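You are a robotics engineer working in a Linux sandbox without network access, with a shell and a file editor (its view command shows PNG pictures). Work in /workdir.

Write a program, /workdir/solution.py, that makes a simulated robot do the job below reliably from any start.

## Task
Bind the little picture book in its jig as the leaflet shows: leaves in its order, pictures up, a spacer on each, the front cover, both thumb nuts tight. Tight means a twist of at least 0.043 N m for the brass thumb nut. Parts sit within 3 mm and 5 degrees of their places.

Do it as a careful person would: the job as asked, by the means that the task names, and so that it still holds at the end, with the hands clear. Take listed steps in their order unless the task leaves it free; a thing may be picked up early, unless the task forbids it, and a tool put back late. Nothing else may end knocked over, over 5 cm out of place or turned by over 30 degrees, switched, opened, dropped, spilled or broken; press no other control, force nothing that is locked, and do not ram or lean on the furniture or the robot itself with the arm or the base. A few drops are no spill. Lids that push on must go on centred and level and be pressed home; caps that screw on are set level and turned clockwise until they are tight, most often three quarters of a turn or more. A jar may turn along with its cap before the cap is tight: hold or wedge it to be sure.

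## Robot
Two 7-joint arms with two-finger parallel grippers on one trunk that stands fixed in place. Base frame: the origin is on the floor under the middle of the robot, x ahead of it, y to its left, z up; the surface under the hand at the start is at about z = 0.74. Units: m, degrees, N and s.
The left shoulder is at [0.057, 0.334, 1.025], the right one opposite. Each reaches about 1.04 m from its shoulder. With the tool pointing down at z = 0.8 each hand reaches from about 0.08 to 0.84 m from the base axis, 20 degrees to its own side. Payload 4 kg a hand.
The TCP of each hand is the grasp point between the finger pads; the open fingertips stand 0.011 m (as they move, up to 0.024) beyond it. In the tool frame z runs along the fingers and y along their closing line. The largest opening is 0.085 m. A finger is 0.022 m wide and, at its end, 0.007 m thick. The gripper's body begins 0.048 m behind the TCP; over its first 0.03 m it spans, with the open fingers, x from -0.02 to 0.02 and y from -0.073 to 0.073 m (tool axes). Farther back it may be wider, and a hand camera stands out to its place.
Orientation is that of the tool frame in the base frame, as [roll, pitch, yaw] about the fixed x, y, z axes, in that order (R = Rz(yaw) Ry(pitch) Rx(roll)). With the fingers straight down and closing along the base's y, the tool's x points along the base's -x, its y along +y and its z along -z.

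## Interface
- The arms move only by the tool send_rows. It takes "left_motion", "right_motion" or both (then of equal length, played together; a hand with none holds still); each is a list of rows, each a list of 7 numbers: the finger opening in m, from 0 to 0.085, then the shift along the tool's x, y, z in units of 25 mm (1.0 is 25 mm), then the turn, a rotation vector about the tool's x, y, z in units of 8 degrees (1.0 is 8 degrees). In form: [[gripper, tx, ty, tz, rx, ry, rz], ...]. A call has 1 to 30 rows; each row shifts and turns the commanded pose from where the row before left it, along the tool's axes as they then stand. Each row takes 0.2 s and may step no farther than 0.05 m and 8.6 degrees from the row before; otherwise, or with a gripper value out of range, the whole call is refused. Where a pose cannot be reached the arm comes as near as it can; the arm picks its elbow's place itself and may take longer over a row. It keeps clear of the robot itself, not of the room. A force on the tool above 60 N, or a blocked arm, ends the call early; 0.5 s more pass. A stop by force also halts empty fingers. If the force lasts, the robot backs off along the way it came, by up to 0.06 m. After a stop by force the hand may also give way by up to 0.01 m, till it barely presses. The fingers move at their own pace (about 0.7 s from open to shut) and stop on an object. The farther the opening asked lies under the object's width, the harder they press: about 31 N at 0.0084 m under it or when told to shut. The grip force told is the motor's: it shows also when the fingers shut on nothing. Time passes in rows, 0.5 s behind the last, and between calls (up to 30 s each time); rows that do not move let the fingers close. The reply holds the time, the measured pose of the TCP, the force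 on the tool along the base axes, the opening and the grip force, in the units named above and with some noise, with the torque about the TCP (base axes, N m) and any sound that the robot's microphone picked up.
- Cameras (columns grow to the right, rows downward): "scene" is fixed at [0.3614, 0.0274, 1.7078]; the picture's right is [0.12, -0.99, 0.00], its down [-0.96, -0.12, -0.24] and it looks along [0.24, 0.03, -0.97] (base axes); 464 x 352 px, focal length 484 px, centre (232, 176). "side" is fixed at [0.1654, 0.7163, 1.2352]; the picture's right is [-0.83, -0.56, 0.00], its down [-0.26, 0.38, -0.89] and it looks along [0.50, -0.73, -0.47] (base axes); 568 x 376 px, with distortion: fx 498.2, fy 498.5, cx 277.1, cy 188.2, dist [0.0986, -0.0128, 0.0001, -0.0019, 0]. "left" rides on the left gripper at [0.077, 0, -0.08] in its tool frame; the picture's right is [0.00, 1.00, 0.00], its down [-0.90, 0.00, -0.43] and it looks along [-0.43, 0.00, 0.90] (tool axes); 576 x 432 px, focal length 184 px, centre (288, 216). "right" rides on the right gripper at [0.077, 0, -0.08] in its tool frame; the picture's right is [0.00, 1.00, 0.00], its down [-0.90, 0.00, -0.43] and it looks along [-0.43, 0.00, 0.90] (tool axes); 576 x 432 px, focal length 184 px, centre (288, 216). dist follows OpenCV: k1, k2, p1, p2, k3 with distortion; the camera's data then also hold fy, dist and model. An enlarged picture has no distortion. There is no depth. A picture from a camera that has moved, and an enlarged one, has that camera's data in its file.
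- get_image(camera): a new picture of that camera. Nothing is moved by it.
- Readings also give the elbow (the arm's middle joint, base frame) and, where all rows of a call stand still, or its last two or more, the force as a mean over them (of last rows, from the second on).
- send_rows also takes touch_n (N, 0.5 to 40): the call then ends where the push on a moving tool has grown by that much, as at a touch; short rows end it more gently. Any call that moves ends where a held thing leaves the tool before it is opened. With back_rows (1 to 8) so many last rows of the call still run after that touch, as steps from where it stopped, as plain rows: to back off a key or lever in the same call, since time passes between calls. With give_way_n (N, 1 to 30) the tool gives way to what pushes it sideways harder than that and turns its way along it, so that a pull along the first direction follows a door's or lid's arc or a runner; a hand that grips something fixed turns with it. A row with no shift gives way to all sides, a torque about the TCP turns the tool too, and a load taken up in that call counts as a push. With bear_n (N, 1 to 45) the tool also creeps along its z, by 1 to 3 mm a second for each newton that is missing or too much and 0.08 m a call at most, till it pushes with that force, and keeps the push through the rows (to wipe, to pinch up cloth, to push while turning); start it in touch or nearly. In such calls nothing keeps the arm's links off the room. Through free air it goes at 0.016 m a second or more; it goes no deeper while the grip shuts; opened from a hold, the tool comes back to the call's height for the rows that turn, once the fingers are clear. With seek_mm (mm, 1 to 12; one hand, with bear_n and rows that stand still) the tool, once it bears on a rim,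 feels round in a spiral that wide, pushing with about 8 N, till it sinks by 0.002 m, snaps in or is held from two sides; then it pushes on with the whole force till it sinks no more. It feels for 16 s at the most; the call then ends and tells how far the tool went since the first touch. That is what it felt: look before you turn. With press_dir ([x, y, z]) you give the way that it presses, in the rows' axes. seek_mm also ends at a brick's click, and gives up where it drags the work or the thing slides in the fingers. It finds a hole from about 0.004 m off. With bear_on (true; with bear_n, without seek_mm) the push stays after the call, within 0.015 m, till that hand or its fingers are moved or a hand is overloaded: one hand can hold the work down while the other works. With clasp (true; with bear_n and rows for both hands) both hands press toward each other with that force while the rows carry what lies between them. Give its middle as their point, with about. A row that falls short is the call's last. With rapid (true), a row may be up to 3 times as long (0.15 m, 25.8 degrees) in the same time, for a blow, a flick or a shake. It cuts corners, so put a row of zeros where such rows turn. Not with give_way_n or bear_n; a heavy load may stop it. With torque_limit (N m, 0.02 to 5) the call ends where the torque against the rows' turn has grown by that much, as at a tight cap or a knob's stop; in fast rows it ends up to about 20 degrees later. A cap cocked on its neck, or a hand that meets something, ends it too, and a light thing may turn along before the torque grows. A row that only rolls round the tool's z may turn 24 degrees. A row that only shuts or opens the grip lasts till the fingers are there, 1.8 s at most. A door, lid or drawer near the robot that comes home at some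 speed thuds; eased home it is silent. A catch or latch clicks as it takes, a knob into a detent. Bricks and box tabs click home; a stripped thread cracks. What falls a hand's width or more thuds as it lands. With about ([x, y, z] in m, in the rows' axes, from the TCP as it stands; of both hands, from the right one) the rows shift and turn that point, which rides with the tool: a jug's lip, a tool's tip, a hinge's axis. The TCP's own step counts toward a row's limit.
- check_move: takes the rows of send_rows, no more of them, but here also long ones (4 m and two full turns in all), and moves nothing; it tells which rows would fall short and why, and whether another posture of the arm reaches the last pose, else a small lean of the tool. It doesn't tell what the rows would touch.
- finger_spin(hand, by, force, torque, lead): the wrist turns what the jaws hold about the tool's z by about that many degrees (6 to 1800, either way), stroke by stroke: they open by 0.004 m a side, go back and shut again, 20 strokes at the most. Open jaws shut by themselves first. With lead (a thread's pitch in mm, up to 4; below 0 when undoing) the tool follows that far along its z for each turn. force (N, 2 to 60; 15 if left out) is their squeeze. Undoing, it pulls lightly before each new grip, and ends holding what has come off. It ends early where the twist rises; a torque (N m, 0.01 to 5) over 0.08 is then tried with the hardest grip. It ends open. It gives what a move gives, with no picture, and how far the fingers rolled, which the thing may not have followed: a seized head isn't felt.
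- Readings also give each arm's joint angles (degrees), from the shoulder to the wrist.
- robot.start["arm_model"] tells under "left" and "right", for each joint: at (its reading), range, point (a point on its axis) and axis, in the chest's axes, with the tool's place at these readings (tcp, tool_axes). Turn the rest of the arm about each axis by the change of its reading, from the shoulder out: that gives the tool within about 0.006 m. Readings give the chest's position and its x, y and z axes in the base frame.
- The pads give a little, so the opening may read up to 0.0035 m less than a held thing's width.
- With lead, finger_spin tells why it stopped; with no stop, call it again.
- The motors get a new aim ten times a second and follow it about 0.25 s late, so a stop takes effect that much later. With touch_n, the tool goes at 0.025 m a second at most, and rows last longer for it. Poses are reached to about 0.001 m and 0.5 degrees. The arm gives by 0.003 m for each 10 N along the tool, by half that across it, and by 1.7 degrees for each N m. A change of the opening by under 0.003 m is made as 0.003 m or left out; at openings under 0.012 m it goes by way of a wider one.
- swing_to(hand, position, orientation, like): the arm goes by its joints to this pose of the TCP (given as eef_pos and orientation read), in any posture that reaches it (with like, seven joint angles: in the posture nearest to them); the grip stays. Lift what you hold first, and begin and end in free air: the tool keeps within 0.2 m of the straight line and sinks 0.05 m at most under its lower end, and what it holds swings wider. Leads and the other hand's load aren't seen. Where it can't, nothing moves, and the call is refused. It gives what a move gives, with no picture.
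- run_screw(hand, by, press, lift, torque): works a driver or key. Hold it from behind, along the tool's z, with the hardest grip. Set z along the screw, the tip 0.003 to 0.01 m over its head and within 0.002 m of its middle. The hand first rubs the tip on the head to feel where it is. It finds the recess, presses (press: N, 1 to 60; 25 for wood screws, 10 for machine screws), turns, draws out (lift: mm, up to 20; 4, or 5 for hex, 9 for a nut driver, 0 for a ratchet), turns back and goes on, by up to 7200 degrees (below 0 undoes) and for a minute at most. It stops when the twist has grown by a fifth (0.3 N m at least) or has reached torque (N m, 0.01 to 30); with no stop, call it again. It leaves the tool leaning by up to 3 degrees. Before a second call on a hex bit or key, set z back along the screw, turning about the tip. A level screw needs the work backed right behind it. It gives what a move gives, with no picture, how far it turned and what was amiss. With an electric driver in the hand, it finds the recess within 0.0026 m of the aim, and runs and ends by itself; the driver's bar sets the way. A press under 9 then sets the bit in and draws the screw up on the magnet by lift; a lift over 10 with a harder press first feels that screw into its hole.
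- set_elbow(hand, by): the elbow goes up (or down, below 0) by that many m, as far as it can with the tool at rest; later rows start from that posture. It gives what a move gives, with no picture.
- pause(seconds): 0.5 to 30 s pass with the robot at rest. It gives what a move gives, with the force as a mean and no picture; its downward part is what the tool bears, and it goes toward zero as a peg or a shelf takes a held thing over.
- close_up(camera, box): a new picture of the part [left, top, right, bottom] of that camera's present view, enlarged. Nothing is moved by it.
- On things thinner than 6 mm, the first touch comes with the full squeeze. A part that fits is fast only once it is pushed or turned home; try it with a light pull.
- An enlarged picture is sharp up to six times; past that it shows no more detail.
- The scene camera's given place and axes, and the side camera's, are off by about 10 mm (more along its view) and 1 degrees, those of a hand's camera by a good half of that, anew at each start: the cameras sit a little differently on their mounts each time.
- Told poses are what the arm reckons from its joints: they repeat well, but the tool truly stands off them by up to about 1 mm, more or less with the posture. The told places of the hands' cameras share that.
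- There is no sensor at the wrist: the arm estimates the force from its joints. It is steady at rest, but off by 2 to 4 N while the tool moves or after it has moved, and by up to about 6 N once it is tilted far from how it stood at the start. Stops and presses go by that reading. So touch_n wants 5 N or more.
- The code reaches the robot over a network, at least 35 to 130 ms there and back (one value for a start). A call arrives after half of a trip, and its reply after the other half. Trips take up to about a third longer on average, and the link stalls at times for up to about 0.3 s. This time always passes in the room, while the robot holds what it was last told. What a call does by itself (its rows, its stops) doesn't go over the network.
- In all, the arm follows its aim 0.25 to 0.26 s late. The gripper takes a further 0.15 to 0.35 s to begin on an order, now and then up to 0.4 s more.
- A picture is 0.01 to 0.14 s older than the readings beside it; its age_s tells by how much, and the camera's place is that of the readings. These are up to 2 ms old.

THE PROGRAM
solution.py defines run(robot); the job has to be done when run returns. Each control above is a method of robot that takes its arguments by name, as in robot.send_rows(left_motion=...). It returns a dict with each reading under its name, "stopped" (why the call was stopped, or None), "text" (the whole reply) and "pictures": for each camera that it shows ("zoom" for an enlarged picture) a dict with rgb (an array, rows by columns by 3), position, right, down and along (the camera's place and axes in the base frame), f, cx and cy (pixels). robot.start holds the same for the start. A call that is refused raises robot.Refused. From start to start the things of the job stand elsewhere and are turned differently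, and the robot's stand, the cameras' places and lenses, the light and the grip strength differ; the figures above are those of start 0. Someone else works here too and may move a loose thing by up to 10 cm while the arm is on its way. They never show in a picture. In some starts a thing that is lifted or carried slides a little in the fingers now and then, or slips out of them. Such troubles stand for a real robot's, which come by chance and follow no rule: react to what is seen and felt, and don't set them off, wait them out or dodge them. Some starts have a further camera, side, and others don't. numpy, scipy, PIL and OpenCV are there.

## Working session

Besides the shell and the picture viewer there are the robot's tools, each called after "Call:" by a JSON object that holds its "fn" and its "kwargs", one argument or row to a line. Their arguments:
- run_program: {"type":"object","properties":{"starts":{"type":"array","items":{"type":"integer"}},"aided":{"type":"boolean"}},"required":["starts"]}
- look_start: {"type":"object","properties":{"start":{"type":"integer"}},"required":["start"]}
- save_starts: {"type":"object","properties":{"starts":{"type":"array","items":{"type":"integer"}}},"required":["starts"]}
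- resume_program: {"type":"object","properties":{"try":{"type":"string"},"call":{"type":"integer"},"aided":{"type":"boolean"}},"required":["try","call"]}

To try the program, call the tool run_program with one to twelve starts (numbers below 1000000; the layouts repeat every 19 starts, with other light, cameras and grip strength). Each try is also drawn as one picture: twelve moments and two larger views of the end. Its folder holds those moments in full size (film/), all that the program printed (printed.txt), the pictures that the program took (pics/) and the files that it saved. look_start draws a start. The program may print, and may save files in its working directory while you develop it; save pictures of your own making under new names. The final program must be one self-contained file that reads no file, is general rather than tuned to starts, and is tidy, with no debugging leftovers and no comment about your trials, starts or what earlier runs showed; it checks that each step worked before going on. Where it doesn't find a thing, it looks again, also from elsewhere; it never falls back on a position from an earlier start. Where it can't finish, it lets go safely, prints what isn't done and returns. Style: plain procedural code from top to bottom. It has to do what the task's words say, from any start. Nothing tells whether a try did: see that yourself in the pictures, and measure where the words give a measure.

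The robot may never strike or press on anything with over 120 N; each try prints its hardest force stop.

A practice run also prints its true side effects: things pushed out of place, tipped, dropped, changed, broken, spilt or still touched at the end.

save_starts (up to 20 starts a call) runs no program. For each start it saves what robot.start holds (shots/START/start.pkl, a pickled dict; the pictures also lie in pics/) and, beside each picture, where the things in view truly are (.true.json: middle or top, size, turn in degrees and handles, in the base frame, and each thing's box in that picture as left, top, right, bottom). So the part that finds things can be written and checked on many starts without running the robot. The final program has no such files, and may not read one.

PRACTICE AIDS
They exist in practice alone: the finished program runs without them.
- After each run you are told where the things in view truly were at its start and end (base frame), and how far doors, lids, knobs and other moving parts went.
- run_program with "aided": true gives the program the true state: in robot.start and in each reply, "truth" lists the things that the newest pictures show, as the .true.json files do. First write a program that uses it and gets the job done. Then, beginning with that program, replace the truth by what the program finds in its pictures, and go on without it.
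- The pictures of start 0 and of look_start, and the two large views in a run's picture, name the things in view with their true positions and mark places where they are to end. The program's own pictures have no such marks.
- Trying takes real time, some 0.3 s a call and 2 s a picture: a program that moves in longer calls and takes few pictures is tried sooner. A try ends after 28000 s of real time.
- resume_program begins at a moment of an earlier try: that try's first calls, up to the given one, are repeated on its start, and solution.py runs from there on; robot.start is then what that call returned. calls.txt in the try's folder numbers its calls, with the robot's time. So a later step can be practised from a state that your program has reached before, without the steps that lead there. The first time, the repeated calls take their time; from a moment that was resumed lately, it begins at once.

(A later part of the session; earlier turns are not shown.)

```bash
cd /workdir && sed -n 371,590p runs/046_start139/log.txt | grep -v "  mv.*[0-9]  $" | cut -c1-190 | head -130
```

```text
 328.9 #314 STEP cover 18.0
 328.9 #314 PLAN cover left (-24.0 -0.0 17.3|180.0 0.0 180.0)
 333.0 #317 fit124 pick_flat cover q 0.95 n 285 (545.2 -118.4 753.1|-0.3 0.2 -177.6) d (0.2 0.8 0.6|-0.1 -0.1 -0.2)
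 333.0 #317 TAKE pick_flat cover left (545.2 -118.4 753.1|-0.3 0.2 -177.6) grip (-24.0 -0.0 17.3|180.0 0.0 180.0) w 56.0
 336.7 #320   mv l 5 (569.1 -117.4 771.0|-179.5 -0.2 2.5) err [ 0.16  0.09 -0.12] F [-1.4, 1.7, 0.3] w 0.0637 0.0 {'touch_n': 6} 
 339.6 #323 fit125 in_hand cover q 0.88 n 205 (545.7 -118.5 774.4|-0.8 -0.8 -177.8) d (-0.4 0.3 0.9|-0.4 -0.7 -0.2)
 344.7 #327 fit126 in_hand cover q 0.88 n 205 (609.9 87.1 799.0|-0.2 -0.0 90.0) d (-0.1 0.1 0.0|0.1 0.0 0.1) jig: (-0.1 -0.3 38.3|-0.2 -0.0 0.2)
 344.7 #328 fit127 measure_jig jig q 1.00 n 104 (609.6 87.2 760.8|-0.0 0.0 89.9) d (-0.0 -0.0 0.0|-0.0 0.0 0.0)
 348.1 #331   mv l 3 (610.5 64.0 800.6|180.0 -0.9 -89.8) err [ 0.74  0.03 -0.99] F [0.8, 0.4, 1.5] w 0.056 20.9 {'touch_n': 6} 
 348.1 #332 fit128 in_hand cover q 0.99 n 197 (610.2 87.5 783.4|-0.9 0.3 89.9) d (0.0 -0.1 -0.3|-0.8 0.3 -0.1) jig: (0.3 -0.6 22.6|-0.9 0.3 0.1)
 348.1 #332 RELEASE cover (610.1 87.3 782.9|-0.9 0.4 89.9) slant 1
 350.8 #335 fit129 measure_jig jig q 1.00 n 203 (609.7 87.0 761.0|-0.0 0.0 89.8) d (-0.1 -0.0 0.2|-0.0 0.0 -0.0)
 350.8 #336 fit130 in_stack cover q 0.98 n 259 (610.3 87.3 781.3|-0.3 -1.0 89.7) d (0.3 -0.7 2.3|-0.3 -1.0 -0.2) jig: (0.3 -0.7 20.3|-0.3 -1.0 -0.2)
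 354.0 #339 fit131 measure_jig jig q 1.00 n 238 (609.7 87.2 761.3|0.0 -0.0 89.9) d (0.2 -0.1 0.3|0.0 -0.0 0.0)
 355.7 #342 fit132 in_stack cover q 0.93 n 257 (610.8 87.5 781.4|-0.0 -1.2 89.6) d (0.3 -1.0 2.1|-0.0 -1.2 -0.2) jig: (0.3 -1.0 20.1|-0.0 -1.2 -0.2)
 357.5 #345 wide345
 357.5 #346 fit133 spot cover q 0.86 n 266 (610.4 87.8 780.4|-0.1 -0.5 89.8) d (6.3 -2.9 28.4|-0.1 -0.5 -0.2) jig: (0.6 -0.6 19.2|-0.1 -0.5 -0.1)
 357.5 #346 fit134 spot cover q 0.88 n 273 (610.6 87.7 781.6|0.1 -1.4 89.6) d (6.2 -3.1 29.6|0.1 -1.4 -0.4) jig: (0.5 -0.9 20.3|0.1 -1.4 -0.3)
 360.1 #349 fit135 examine cover q 0.95 n 259 (610.6 87.8 781.7|0.0 -1.3 89.6) d (-0.0 -0.2 1.2|0.1 -0.8 -0.1) jig: (0.5 -0.9 20.4|0.0 -1.3 -0.2)
 362.2 #352 fit136 examine cover q 0.89 n 494 (610.6 87.7 782.0|-0.2 -1.7 89.6) d (-0.1 0.0 0.4|-0.2 -0.4 0.0) jig: (0.4 -0.8 20.7|-0.2 -1.7 -0.2)
 364.7 #355 fit137 examine cover q 0.89 n 732 (610.7 87.7 782.4|-0.3 -1.8 89.6) d (0.0 -0.1 0.3|-0.1 -0.1 0.0) jig: (0.5 -0.9 21.1|-0.3 -1.8 -0.2)
 364.7 #355 EXAMINED cover ('(610.7 87.7 782.4|-0.3 -1.8 89.6)', 'axis', array([-0.01, -0.03,  1.  ]))
 375.3 #358 TAKE fetch_home cover right (610.7 87.7 782.4|-0.3 -1.8 89.6) grip (-50.2 0.0 16.8|180.0 0.0 0.0) w 56.0
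 378.9 #361   mv r 5 (609.7 36.7 797.3|179.5 -1.5 89.9) err [-0.16 -0.45 -0.07] F [-0.2, -1.4, -0.7] w 0.0633 0.0 {'touch_n': 6} 
 381.5 #364 fit138 in_hand cover q 0.94 n 256 (610.6 88.3 802.9|0.3 -1.2 89.6) d (0.4 -0.3 0.5|0.6 0.7 0.1) jig: (1.1 -0.9 41.7|0.3 -1.2 -0.3)
 388.3 #368   mv r 6 (596.4 -115.8 776.1|178.9 -0.3 -177.4) err [ 0.01 -0.14  7.17] F [0.4, -1.2, 1.0] w 0.056 17.2 {'touch_n': 6} stopped in row 6 (right hand): the force on the tool change
 388.3 #368 RELEASE cover (545.2 -117.5 759.5|-0.4 0.1 -177.6) slant 0
 402.6 #376 fit139 measure_jig jig q 1.00 n 238 (609.6 87.5 761.2|0.0 -0.0 89.9) d (0.2 0.2 -0.0|0.0 -0.0 0.0)
 404.3 #379 fit140 fit_top yellow q 0.00 n 0 (609.6 87.5 774.7|0.0 0.0 89.9) d (0.0 0.0 0.0|0.0 0.0 0.0) jig: (0.0 0.0 13.5|0.0 0.0 0.0)
 404.3 #380 wide380
 404.3 #380 PLAN cover left (-24.0 -0.0 17.3|180.0 0.0 180.0)
 408.2 #383 fit141 pick_flat cover q 0.95 n 286 (545.3 -117.6 757.8|-0.1 -0.0 -177.8) d (-0.1 0.1 5.3|0.2 -0.3 -0.4)
 408.2 #383 TAKE pick_flat cover left (545.3 -117.6 757.8|-0.1 -0.0 -177.8) grip (-24.0 -0.0 17.3|180.0 0.0 180.0) w 56.0
 411.9 #386   mv l 5 (568.9 -116.0 775.2|-179.9 0.2 2.0) err [-0.1   0.92 -0.25] F [0.3, -0.5, 0.1] w 0.0633 0.1 {'touch_n': 6} 
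 414.5 #389 fit142 in_hand cover q 0.95 n 221 (545.6 -117.9 778.7|0.3 -0.6 -177.6) d (-0.1 0.6 0.2|0.5 -0.4 0.2)
 419.6 #393 fit143 in_hand cover q 0.92 n 215 (609.2 87.7 800.2|0.0 0.1 90.3) d (-0.1 0.1 0.1|0.1 0.0 0.1) jig: (0.3 0.4 38.9|0.0 0.1 0.4)
 419.6 #394 fit144 measure_jig jig q 1.00 n 106 (609.4 87.2 761.2|-0.0 -0.0 89.9) d (-0.2 0.1 -0.1|-0.0 -0.0 0.0)
 423.1 #397   mv l 4 (609.4 64.3 809.6|-179.5 -0.2 -90.5) err [-0.38  0.49  9.84] F [-1.8, 1.7, 0.5] w 0.056 19.9 {'touch_n': 6} stopped in row 3 (left hand): the force on the tool changed b
 423.1 #398 fit145 in_hand cover q 0.95 n 220 (609.3 87.8 793.5|0.5 -1.0 89.8) d (0.1 -0.0 0.8|0.4 -0.8 -0.1) jig: (0.6 0.2 32.4|0.5 -1.0 -0.1)
 425.6 #402 fit146 in_hand cover q 0.94 n 216 (609.8 87.0 800.5|-0.3 -0.5 89.8) d (0.0 -0.0 0.1|0.1 -0.2 -0.0) jig: (-0.2 -0.4 39.4|-0.3 -0.5 -0.1)
 425.6 #403 fit147 measure_jig jig q 1.00 n 152 (609.5 87.1 760.8|-0.0 -0.0 89.9) d (-0.1 -0.0 -0.3|-0.0 -0.0 -0.0)
 429.1 #406   mv l 4 (609.7 64.1 808.9|-178.7 -1.2 -90.5) err [0.12 0.07 8.77] F [1.1, -0.3, -0.5] w 0.056 20.5 {'touch_n': 6} stopped in row 4 (left hand): the force on the tool changed by 
 429.1 #407 fit148 in_hand cover q 0.93 n 215 (609.9 86.9 793.6|0.7 -1.1 89.7) d (0.1 -0.0 1.0|0.9 -1.0 -0.1) jig: (-0.1 -0.4 32.7|0.7 -1.1 -0.2)
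 431.8 #411 fit149 in_hand cover q 0.92 n 210 (609.1 86.7 800.0|0.2 -0.3 89.7) d (0.0 0.0 0.0|0.1 -0.0 0.0) jig: (-0.4 0.4 39.1|0.2 -0.3 -0.2)
 431.8 #412 fit150 measure_jig jig q 1.00 n 129 (609.3 87.1 760.7|0.0 -0.0 89.8) d (0.0 0.2 -0.1|0.0 -0.0 -0.0)
 435.1 #415   mv l 3 (609.9 65.0 808.5|-178.1 -2.2 -90.5) err [ 0.54 -0.42  8.23] F [-0.8, 0.9, 1.6] w 0.056 20.5 {'touch_n': 6} stopped in row 3 (left hand): the force on the tool changed b
 435.1 #416 fit151 in_hand cover q 0.92 n 208 (610.0 87.8 793.3|0.7 -0.7 89.6) d (0.0 -0.0 0.5|0.5 -0.4 -0.1) jig: (0.7 -0.6 32.5|0.7 -0.7 -0.2)
 437.6 #420 fit152 in_hand cover q 0.91 n 206 (608.4 87.1 799.3|-0.2 0.0 90.1) d (0.0 0.0 0.0|-0.1 -0.0 -0.0) jig: (-0.0 0.9 38.6|-0.2 0.0 0.2)
 437.6 #421 fit153 measure_jig jig q 1.00 n 151 (609.4 87.0 760.6|0.0 -0.0 89.9) d (-0.1 -0.1 -0.1|0.0 -0.0 0.0)
 441.2 #424   mv l 3 (608.6 63.5 808.2|-177.2 -2.9 -90.1) err [-1.02  0.04  8.16] F [-0.4, 0.9, 0.1] w 0.056 19.0 {'touch_n': 6} stopped in row 3 (left hand): the force on the tool changed b
 441.2 #425 fit154 in_hand cover q 0.93 n 213 (608.9 86.3 794.1|-0.1 -2.8 90.1) d (0.1 0.0 1.5|0.2 -2.9 -0.0) jig: (-0.7 0.5 33.5|-0.1 -2.8 0.2)
 443.8 #429 fit155 in_hand cover q 0.93 n 213 (609.6 87.3 800.8|0.2 -0.5 89.6) d (-0.0 0.0 0.3|0.1 -0.3 0.0) jig: (0.3 -0.1 40.2|0.2 -0.5 -0.2)
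 443.8 #430 fit156 measure_jig jig q 1.00 n 149 (609.5 87.0 760.8|0.0 0.0 89.9) d (-0.0 -0.0 0.2|0.0 0.0 0.0)
 447.0 #433   mv l 2 (608.9 65.3 802.5|-177.5 -5.4 -90.5) err [0.54 0.29 0.17] F [0.1, 1.8, 0.8] w 0.056 18.9 {'touch_n': 6} 
 447.0 #434 fit157 in_hand cover q 0.97 n 202 (609.4 87.4 788.3|0.2 -0.8 89.7) d (-0.0 0.1 0.4|-0.1 -0.2 0.1) jig: (0.5 0.1 27.5|0.2 -0.8 -0.2)
 449.5 #438 fit158 in_hand cover q 0.91 n 207 (609.5 87.7 799.4|-0.1 0.1 89.7) d (0.0 -0.1 -0.4|0.1 0.3 -0.0) jig: (0.7 -0.0 38.7|-0.1 0.1 -0.2)
 449.5 #439 fit159 measure_jig jig q 1.00 n 147 (609.4 87.1 760.8|0.0 0.0 89.9) d (0.2 0.1 0.0|0.0 0.0 -0.0)
 452.7 #442   mv l 2 (610.1 65.3 801.7|-177.2 -5.5 -90.5) err [-0.   -0.17 -0.46] F [-1.7, -1.5, 0.7] w 0.056 18.6 {'touch_n': 6} 
 452.7 #443 fit160 in_hand cover q 0.98 n 208 (610.6 87.4 786.6|-0.0 0.0 89.7) d (-0.0 0.0 -0.5|-0.1 0.4 0.0) jig: (0.3 -1.2 25.8|-0.0 0.0 -0.2)
 452.7 #443 RELEASE cover (610.4 87.2 786.0|-0.1 0.2 89.7) slant 0
 455.7 #446 fit161 measure_jig jig q 1.00 n 199 (609.7 87.0 761.1|0.0 0.0 89.8) d (-0.1 -0.4 0.3|0.0 0.0 -0.0)
 455.7 #447 fit162 in_stack cover q 0.98 n 260 (610.9 87.7 781.5|0.3 -1.0 89.8) d (0.7 -1.1 2.4|0.3 -1.0 -0.1) jig: (0.7 -1.1 20.4|0.3 -1.0 -0.1)
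 459.1 #450 fit163 measure_jig jig q 1.00 n 238 (609.7 87.4 761.2|0.0 -0.0 89.9) d (0.4 0.1 0.1|0.0 -0.0 0.0)
 460.8 #453 fit164 in_stack cover q 0.95 n 263 (611.0 87.8 781.6|-0.0 -1.2 89.8) d (0.4 -1.3 2.4|-0.0 -1.2 -0.1) jig: (0.4 -1.3 20.4|-0.0 -1.2 -0.1)
 462.5 #456 wide456
 462.5 #457 fit165 spot cover q 0.93 n 287 (610.9 88.1 781.2|-0.0 -0.8 89.8) d (6.6 -1.9 29.2|-0.0 -0.8 -0.2) jig: (0.7 -1.3 20.0|-0.0 -0.8 -0.1)
 465.1 #460 fit166 examine cover q 0.97 n 267 (611.0 88.0 781.6|-0.0 -1.3 89.8) d (-0.1 -0.1 0.4|0.0 -0.5 -0.0) jig: (0.6 -1.3 20.4|-0.0 -1.3 -0.1)
 467.2 #463 fit167 examine cover q 0.93 n 522 (610.9 87.9 781.7|-0.0 -1.6 89.7) d (-0.1 0.1 0.1|-0.0 -0.4 -0.0) jig: (0.5 -1.3 20.5|-0.0 -1.6 -0.1)
 469.8 #466 fit168 examine cover q 0.92 n 769 (611.0 87.8 781.9|0.0 -1.8 89.8) d (-0.1 -0.1 0.2|0.0 -0.2 0.0) jig: (0.5 -1.4 20.7|0.0 -1.8 -0.1)
 469.8 #466 EXAMINED cover ('(611.0 87.8 781.9|0.0 -1.8 89.8)', 'axis', array([ 0.  , -0.03,  1.  ]))
 480.2 #469 TAKE fetch_home cover right (611.0 87.8 781.9|0.0 -1.8 89.8) grip (-50.2 -0.0 16.8|180.0 0.0 0.0) w 56.0
 483.7 #472   mv r 5 (610.9 36.8 796.7|179.7 -1.4 90.1) err [ 0.01 -0.63 -1.98] F [-0.7, -1.5, -1.9] w 0.0637 0.1 {'touch_n': 6} 
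 488.4 #477 fit169 in_hand cover q 0.95 n 228 (610.5 88.0 801.8|0.5 -0.9 89.9) d (0.9 -0.3 0.1|0.4 0.9 0.1) jig: (0.7 -0.9 40.6|0.5 -0.9 -0.0)
 495.0 #481   mv r 6 (596.8 -115.7 773.0|179.2 -0.1 -177.4) err [ 0.09 -0.14  7.68] F [-0.9, -1.4, 0.2] w 0.056 20.8 {'touch_n': 6} stopped in row 6 (right hand): the force on the tool chang
 495.0 #481 RELEASE cover (545.4 -117.6 759.8|-0.2 0.4 -177.5) slant 0
 509.4 #489 fit170 measure_jig jig q 1.00 n 238 (609.7 87.4 761.2|0.0 -0.0 89.8) d (-0.0 -0.0 -0.0|0.0 -0.0 -0.0)
 511.1 #492 fit171 fit_top yellow q 0.00 n 0 (609.7 87.4 774.7|0.0 0.0 89.8) d (-0.0 0.0 0.0|0.0 0.0 -0.0) jig: (-0.0 0.0 13.5|0.0 0.0 -0.0)
 511.1 #493 wide493
 511.1 #493 PLAN cover left (-24.0 -0.0 17.3|180.0 0.0 180.0)
 515.1 #496 fit172 pick_flat cover q 0.88 n 265 (545.3 -118.8 757.1|-0.3 0.3 -177.2) d (-0.0 1.3 4.6|0.0 -0.0 0.2)
 515.1 #496 TAKE pick_flat cover left (545.3 -118.8 757.1|-0.3 0.3 -177.2) grip (-24.0 -0.0 17.3|180.0 0.0 180.0) w 56.0
 519.0 #499   mv l 5 (569.6 -117.8 775.0|-179.8 -0.3 2.9) err [0.05 0.14 0.51] F [-0.7, 0.4, -0.3] w 0.0626 0.0 {'touch_n': 6} 
 521.6 #502 fit173 in_hand cover q 0.86 n 198 (545.4 -119.0 778.8|-0.4 -0.6 -177.3) d (-0.6 0.3 0.8|-0.0 -0.7 -0.1)
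 526.5 #506 fit174 in_hand cover q 0.90 n 207 (610.5 87.5 799.8|-0.3 -0.2 90.0) d (-0.1 0.1 -0.1|-0.1 0.1 0.0) jig: (0.2 -0.8 38.6|-0.3 -0.2 0.1)
 526.5 #507 fit175 measure_jig jig q 1.00 n 105 (609.5 87.1 761.0|-0.0 -0.0 89.9) d (-0.3 0.2 -0.2|-0.0 -0.0 0.0)
 530.1 #510   mv l 4 (610.2 64.2 800.0|-179.9 -0.6 -89.8) err [ 0.42  0.94 -0.07] F [0.8, -0.4, -0.5] w 0.056 20.6 {'touch_n': 6} 
 530.1 #511 fit176 in_hand cover q 0.99 n 196 (610.0 88.0 783.2|-0.8 -0.1 89.9) d (0.0 -0.0 0.1|-0.5 0.1 -0.0) jig: (0.9 -0.5 22.2|-0.8 -0.1 0.0)
 530.1 #511 RELEASE cover (609.9 87.8 782.7|-0.8 0.1 90.0) slant 1
 533.2 #514 fit177 measure_jig jig q 1.00 n 203 (609.5 87.2 761.0|-0.0 0.0 89.8) d (0.1 0.0 -0.1|-0.0 0.0 -0.1)
 533.2 #515 fit178 in_stack cover q 0.99 n 264 (609.9 87.3 779.0|0.1 0.2 90.1) d (0.1 -0.5 0.0|0.1 0.2 0.3) jig: (0.1 -0.5 18.0|0.1 0.2 0.3)
 533.2 #515 STATE s9
 533.2 #515 STEP -20.0
```

```bash
cd /workdir && echo "cover z after release:"; cat runs/0[234]*/log.txt | grep "in_stack cover" | sed 's/.*q \([0-9.]*\).*jig: (\([-0-9. ]*\)|.*/\1 \2/' | awk '$1>0.6{printf "%.0f\n",$4}' | sort -n | uniq -c; echo "cover rel:"; cat runs/04*/log.txt | grep "in_stack cover" | sed 's/.*q \([0-9.]*\).*jig: (\([-0-9. ]*\)|.*/\2;/' | tr '\n' ' '; echo; echo "fit_top low:"; grep "fit_top" runs/03[5-9]*/log.txt runs/04*/log.txt | awk '{for(i=1;i<=NF;i++) if($i=="q" && $(i+1)<0.56) print}' | grep -v 044_start134 | cut -c1-200 | head -40
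```

```text
cover z after release:
      2 17
     83 18
      1 19
     25 20
cover rel:
0.8 0.1 17.9; 0.1 0.5 18.1; -0.3 -0.7 17.9; 0.1 -0.1 17.9; -0.3 0.3 18.0; 1.3 -0.2 20.3; 0.8 -0.5 20.1; 0.4 0.5 20.3; 0.0 0.5 20.1; 0.9 0.2 17.7; -0.1 -0.1 17.7; 0.3 0.1 17.9; 0.8 0.3 20.2; 0.3 0.4 20.0; 0.1 0.1 17.9; 0.2 0.1 18.4; 0.1 -0.1 18.0; 0.6 -1.0 17.9; 1.1 0.1 17.9; -0.4 -0.4 17.9; 0.0 -0.3 18.0; -0.2 0.7 17.8; 0.1 0.7 17.6; 0.0 0.0 18.0; 0.0 0.0 18.0; 0.6 0.0 18.2; 0.6 0.3 18.0; -0.4 -0.9 18.1; 0.3 0.1 17.9; -0.3 -0.4 18.0; -0.0 0.3 17.7; 0.8 -0.3 18.0; 0.3 -0.7 20.3; 0.3 -1.0 20.1; 0.7 -1.1 20.4; 0.4 -1.3 20.4; 0.1 -0.5 18.0; 0.2 0.0 18.1; 0.5 0.3 18.1; 0.9 0.1 17.9; 0.7 0.8 17.8; 0.3 -0.1 18.2; 0.5 -0.4 20.4; 0.5 -0.5 20.0; -1.0 -0.2 17.9; -0.2 0.3 17.8; 0.8 0.1 18.1; 0.5 0.0 17.7; 0.9 0.7 18.0; 
fit_top low:
runs/035_start52/log.txt:1296.2 #1066 fit372 fit_top cover q 0.51 n 54 (609.9 39.2 779.5|-0.1 0.1 89.6) d (2.3 0.1 0.2|-0.1 0.1 -0.2) jig: (2.3 0.1 18.2|-0.1 0.1 -0.2)
runs/035_start52/log.txt:1297.7 #1068 fit373 fit_top cover q 0.47 n 50 (610.9 36.5 779.9|0.4 -0.2 89.4) d (-0.4 -0.9 0.6|0.4 -0.2 -0.4) jig: (-0.4 -0.9 18.6|0.4 -0.2 -0.4)
runs/039_start107/log.txt: 374.6 #334 fit123 fit_top green q 0.00 n 0 (659.8 -62.7 771.2|0.0 0.0 90.1) d (0.0 0.0 0.0|0.0 0.0 0.0) jig: (0.0 0.0 9.0|0.0 0.0 0.0)
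runs/040_start115/log.txt:1398.8 #1389 fit336 fit_top back q 0.00 n 0 (614.3 136.4 755.5|0.0 0.0 90.0) d (0.0 0.0 0.0|0.0 0.0 -0.0) jig: (0.0 0.0 -4.0|0.0 0.0 -0.0)
runs/040_start118/log.txt: 397.8 #369 fit134 fit_top yellow q 0.00 n 0 (660.2 -62.7 774.6|0.0 0.0 89.9) d (0.0 0.0 0.0|0.0 0.0 0.0) jig: (0.0 0.0 13.5|0.0 0.0 0.0)
runs/040_start118/log.txt: 464.1 #430 fit150 fit_top yellow q 0.00 n 0 (660.3 -62.6 774.6|0.0 0.0 89.9) d (0.0 0.0 0.0|0.0 0.0 -0.0) jig: (0.0 0.0 13.5|0.0 0.0 -0.0)
runs/040_start129/log.txt:1285.1 #798 fit153 fit_top cover q 0.14 n 32 (761.2 -17.0 783.5|0.8 2.0 88.9) d (-3.4 -0.0 3.9|0.8 2.0 -0.3) jig: (-3.4 -0.0 21.9|0.8 2.0 -0.3)
runs/040_start129/log.txt:1515.7 #1028 fit857 fit_top cover q 0.14 n 33 (761.2 -17.3 783.5|0.8 2.0 88.9) d (-3.9 -0.0 3.8|0.8 2.0 -0.3) jig: (-3.9 -0.0 21.8|0.8 2.0 -0.3)
runs/040_start129/log.txt:1558.3 #1057 fit862 fit_top cover q 0.13 n 32 (761.1 -17.3 783.4|0.8 2.1 88.9) d (-3.9 -0.0 3.8|0.8 2.1 -0.4) jig: (-3.9 -0.0 21.8|0.8 2.1 -0.4)
runs/040_start129/log.txt:1589.6 #1089 fit869 fit_top cover q 0.14 n 33 (761.2 -17.2 783.5|0.8 2.1 88.9) d (-3.8 -0.0 3.8|0.8 2.1 -0.3) jig: (-3.8 -0.0 21.8|0.8 2.1 -0.3)
runs/040_start129/log.txt:1615.1 #1106 fit872 fit_top cover q 0.14 n 33 (761.2 -17.2 783.3|0.8 2.0 88.9) d (-3.9 -0.0 3.7|0.8 2.0 -0.3) jig: (-3.9 -0.0 21.7|0.8 2.0 -0.3)
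runs/040_start129/log.txt:1681.6 #1170 fit884 fit_top cover q 0.13 n 32 (761.3 -17.1 783.6|0.8 2.1 88.9) d (-3.6 -0.0 3.8|0.8 2.1 -0.4) jig: (-3.6 -0.0 21.8|0.8 2.1 -0.4)
runs/040_start129/log.txt:1722.9 #1199 fit889 fit_top cover q 0.13 n 32 (761.2 -17.4 783.7|0.7 2.0 88.9) d (-3.9 -0.0 3.9|0.7 2.0 -0.3) jig: (-3.9 -0.0 21.9|0.7 2.0 -0.3)
runs/040_start129/log.txt:1754.2 #1231 fit896 fit_top cover q 0.14 n 33 (761.1 -17.3 784.0|0.9 2.1 88.9) d (-3.6 -0.0 4.2|0.9 2.1 -0.4) jig: (-3.6 -0.0 22.2|0.9 2.1 -0.4)
runs/040_start129/log.txt:1795.5 #1260 fit901 fit_top cover q 0.13 n 32 (761.1 -17.3 783.5|0.8 2.0 88.9) d (-3.7 -0.0 3.8|0.8 2.0 -0.3) jig: (-3.7 -0.0 21.8|0.8 2.0 -0.3)
runs/040_start129/log.txt:1826.7 #1292 fit915 fit_top cover q 0.13 n 32 (761.1 -17.2 783.7|0.8 2.0 88.9) d (-3.7 -0.0 4.0|0.8 2.0 -0.3) jig: (-3.7 -0.0 22.0|0.8 2.0 -0.3)
runs/040_start129/log.txt:1870.6 #1321 fit920 fit_top cover q 0.14 n 33 (761.2 -17.3 783.7|0.8 2.1 88.9) d (-3.8 -0.0 4.0|0.8 2.1 -0.3) jig: (-3.8 -0.0 22.0|0.8 2.1 -0.3)
runs/040_start129/log.txt:1902.7 #1353 fit927 fit_top cover q 0.14 n 33 (761.1 -17.2 783.9|0.8 2.1 88.9) d (-3.8 -0.0 4.1|0.8 2.1 -0.4) jig: (-3.8 -0.0 22.1|0.8 2.1 -0.4)
runs/040_start129/log.txt:1947.3 #1383 fit932 fit_top cover q 0.14 n 32 (761.2 -17.1 783.5|0.8 2.0 88.9) d (-3.6 -0.0 3.8|0.8 2.0 -0.3) jig: (-3.6 -0.0 21.8|0.8 2.0 -0.3)
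runs/040_start129/log.txt:1979.1 #1415 fit946 fit_top cover q 0.14 n 32 (761.2 -17.1 783.6|0.8 2.0 88.9) d (-3.6 -0.0 3.9|0.8 2.0 -0.4) jig: (-3.6 -0.0 21.9|0.8 2.0 -0.4)
runs/041_start129/log.txt: 901.7 #299 fit024 fit_top cover q 0.46 n 50 (760.2 -11.2 778.7|-1.2 0.1 90.2) d (1.8 -1.5 -1.0|-1.2 0.1 -0.3) jig: (1.8 -1.5 17.0|-1.2 0.1 -0.3)
runs/041_start129/log.txt: 903.1 #301 fit025 fit_top cover q 0.51 n 55 (760.1 -11.2 779.3|-1.2 0.1 90.2) d (-0.0 0.1 0.6|-0.0 -0.0 -0.0) jig: (1.7 -1.4 17.6|-1.2 0.1 -0.3)
runs/045_start134/log.txt: 832.9 #8 fit002 fit_top cover q 0.00 n 0 (609.2 138.0 779.8|0.0 0.0 90.1) d (0.0 0.0 0.0|0.0 0.0 -0.0) jig: (0.0 0.0 18.0|0.0 0.0 -0.0)
runs/046_start139/log.txt: 404.3 #379 fit140 fit_top yellow q 0.00 n 0 (609.6 87.5 774.7|0.0 0.0 89.9) d (0.0 0.0 0.0|0.0 0.0 0.0) jig: (0.0 0.0 13.5|0.0 0.0 0.0)
runs/046_start139/log.txt: 511.1 #492 fit171 fit_top yellow q 0.00 n 0 (609.7 87.4 774.7|0.0 0.0 89.8) d (-0.0 0.0 0.0|0.0 0.0 -0.0) jig: (-0.0 0.0 13.5|0.0 0.0 -0.0)
runs/046_start140/log.txt: 604.3 #584 fit739 fit_top cover q 0.00 n 0 (610.2 -13.3 779.6|0.0 0.0 90.1) d (0.0 0.0 0.0|0.0 0.0 0.0) jig: (0.0 0.0 18.0|0.0 0.0 0.0)
runs/046_start140/log.txt: 605.7 #586 fit740 fit_top cover q 0.00 n 0 (610.2 -13.3 779.6|0.0 0.0 90.1) d (0.0 0.0 0.0|0.0 0.0 0.0) jig: (0.0 0.0 18.0|0.0 0.0 0.0)
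runs/046_start145/log.txt: 404.6 #407 fit150 fit_top cover q 0.52 n 55 (660.7 -59.6 782.7|0.8 -2.3 89.4) d (-0.2 0.1 3.3|0.1 -2.3 -0.1) jig: (2.5 -0.1 20.6|0.8 -2.3 -0.5)
runs/046_start145/log.txt: 543.8 #544 fit265 fit_top cover q 0.51 n 54 (660.8 -61.1 779.4|0.6 -0.2 89.4) d (1.0 0.0 -0.6|0.6 -0.2 -0.4) jig: (1.0 0.0 17.4|0.6 -0.2 -0.4)
runs/046_start145/log.txt: 805.5 #624 fit283 fit_top cover q 0.50 n 53 (660.7 -59.6 783.7|-0.0 -0.4 90.2) d (2.8 -0.1 3.6|-0.0 -0.4 0.6) jig: (2.8 -0.1 21.6|-0.0 -0.4 0.6)
runs/046_start146/log.txt: 429.5 #424 fit177 fit_top cover q 0.00 n 0 (610.8 87.0 779.6|0.0 0.0 90.2) d (0.0 -0.0 0.0|0.0 0.0 0.0) jig: (0.0 -0.0 18.0|0.0 0.0 0.0)
runs/046_start147/log.txt: 377.2 #363 fit138 fit_top cover q 0.49 n 51 (609.7 36.1 779.5|0.0 0.2 90.0) d (-0.4 0.4 -0.1|0.0 0.2 0.1) jig: (-0.4 0.4 17.9|0.0 0.2 0.1)
runs/046_start147/log.txt: 673.0 #451 fit157 fit_top cover q 0.55 n 58 (609.6 35.6 779.6|-0.6 -0.3 90.1) d (0.0 -0.0 -0.3|0.0 -0.0 -0.0) jig: (-0.7 0.6 17.5|-0.6 -0.3 0.3)
runs/046_start149/log.txt: 666.5 #436 fit145 fit_top cover q 0.54 n 57 (610.2 40.3 779.6|-0.1 0.5 89.8) d (3.5 -0.5 0.1|-0.1 0.5 -0.2) jig: (3.5 -0.5 18.1|-0.1 0.5 -0.2)
runs/046_start162/log.txt: 404.2 #372 fit133 fit_top cover q 0.39 n 42 (709.8 -13.0 778.7|-0.8 1.9 90.4) d (0.2 0.1 -0.5|-0.8 1.9 0.6) jig: (0.2 0.1 17.5|-0.8 1.9 0.6)
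runs/046_start162/log.txt: 405.5 #374 fit134 fit_top cover q 0.44 n 47 (709.7 -13.0 779.0|-1.0 2.2 90.5) d (-0.0 0.1 0.3|-0.2 0.2 0.0) jig: (0.2 0.2 17.8|-1.0 2.2 0.6)
runs/046_start167/log.txt: 511.9 #434 fit151 fit_top cover q 0.17 n 18 (758.8 -10.8 780.8|0.2 0.1 90.6) d (0.4 1.0 0.3|0.2 0.1 0.5) jig: (0.4 1.0 18.3|0.2 0.1 0.5)
runs/046_start167/log.txt: 513.2 #436 fit152 fit_top cover q 0.00 n 0 (758.8 -10.8 780.8|0.2 0.1 90.6) d (0.0 -0.0 0.0|-0.0 0.0 0.0) jig: (0.4 1.0 18.3|0.2 0.1 0.5)
runs/046_start167/log.txt: 902.2 #638 fit171 fit_top cover q 0.50 n 54 (757.6 -12.8 780.0|0.5 -0.0 90.7) d (0.2 -1.1 -0.4|0.5 -0.0 -0.6) jig: (0.2 -1.1 17.6|0.5 -0.0 -0.6)
runs/046_start167/log.txt: 903.6 #640 fit172 fit_top cover q 0.54 n 58 (757.7 -12.7 779.9|0.5 0.1 90.7) d (0.1 -0.1 -0.1|0.0 0.1 -0.0) jig: (0.3 -1.2 17.6|0.5 0.1 -0.6)
```

```bash
cd /workdir && python3 -c "
import cv2,numpy as np
ims=[cv2.imread('runs/046_start139/fits/%03d.jpg'%k) for k in (130,132,138,140)]
cv2.imwrite('/tmp/m.jpg',np.vstack([np.hstack(ims[:2]),np.hstack(ims[2:])]))"; for s in 140 145; do echo == $s; grep "STEP\|PRINT\|TAKE fetch\|COAX\|RESEAT\|EXAMINED\|SOUND" runs/046_start$s/log.txt | cut -c1-150; done
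```

```text
== 140
 136.2 #126 STEP blue 0.0
 165.2 #150 STEP spacer 2.0
 186.3 #172 STEP pink 4.5
 227.1 #204 STEP spacer 6.5
 258.7 #230 STEP green 9.0
 284.4 #254 STEP spacer 11.0
 305.2 #276 STEP yellow 13.5
 327.8 #298 STEP spacer 15.5
 355.3 #322 STEP cover 18.0
 378.0 #344 STEP -20.0
 478.0 #455 EXAMINED nut None
 513.2 #489 EXAMINED nut None
 561.1 #549 EXAMINED nut None
 865.6 #648 STEP 20.0
 894.5 #678 EXAMINED nut None
 930.7 #710 EXAMINED nut None
 965.5 #742 EXAMINED nut None
 995.0 #779 EXAMINED nut ('(597.3 -19.3 796.3|180.0 0.0 0.0)', 'axis', array([-0., -0., -1.]))
1005.1 #782 TAKE fetch_home nut left (597.3 -19.3 796.3|180.0 0.0 0.0) grip (-0.5 -3.0 -14.5|-0.0 -25.0 -99.4) w 13.6
1057.0 #823 EXAMINED nut ('(594.2 -13.3 789.9|-176.3 90.0 128.7)', 'axis', array([ 0.57, -0.82, -0.  ]))
1065.9 #826 TAKE fetch_home nut right (594.2 -13.3 789.9|-176.3 90.0 128.7) grip (-21.2 -0.0 10.9|180.0 -65.0 0.0) w 13.6
1097.1 #855 EXAMINED nut ('(595.7 -21.0 783.9|-0.0 0.0 -0.0)', 'axis', array([0., 0., 1.]))
1103.2 #863 PRINT Setback: the thumb nut is not where it was
1154.7 #898 EXAMINED nut ('(595.9 -21.1 784.3|-0.0 -0.0 -0.0)', 'axis', array([-0.,  0.,  1.]))
1419.6 #983 PRINT The book is bound and both thumb nuts are tight.
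== 145
 119.8 #119 STEP blue 0.0
 144.0 #141 STEP spacer 2.0
 163.8 #163 STEP pink 4.5
 185.9 #185 STEP spacer 6.5
 205.3 #207 STEP green 9.0
 233.0 #231 STEP spacer 11.0
 260.9 #255 STEP yellow 13.5
 282.0 #277 STEP spacer 15.5
 317.4 #318 EXAMINED spacer ('(660.1 -62.0 784.0|-0.6 -9.1 90.3)', 'axis', array([-0.01, -0.16,  0.99]))
 321.0 #319 TAKE fetch_home spacer right (660.1 -62.0 784.0|-0.6 -9.1 90.3) grip (-0.7 0.0 17.5|180.0 0.0 0.0) w 56.0
 360.3 #359 STEP cover 18.0
 381.4 #381 STEP -20.0
 461.4 #469 EXAMINED nut ('(673.2 -61.3 791.7|13.9 90.0 -163.4)', 'axis', array([-1.  , -0.05,  0.  ]))
 467.1 #470 TAKE fetch_home nut right (673.2 -61.3 791.7|13.9 90.0 -163.4) grip (-19.7 0.0 10.9|-180.0 -65.0 -0.0) w 13.6
 473.2 #476 PRINT Setback: the thumb nut cannot be made out in the fingers
 519.3 #518 EXAMINED nut ('(479.1 -201.2 740.5|0.0 -0.0 0.0)', 'axis', array([-0., -0.,  1.]))
 785.0 #600 STEP 20.0
1048.7 #686 PRINT The book is bound and both thumb nuts are tight.
```

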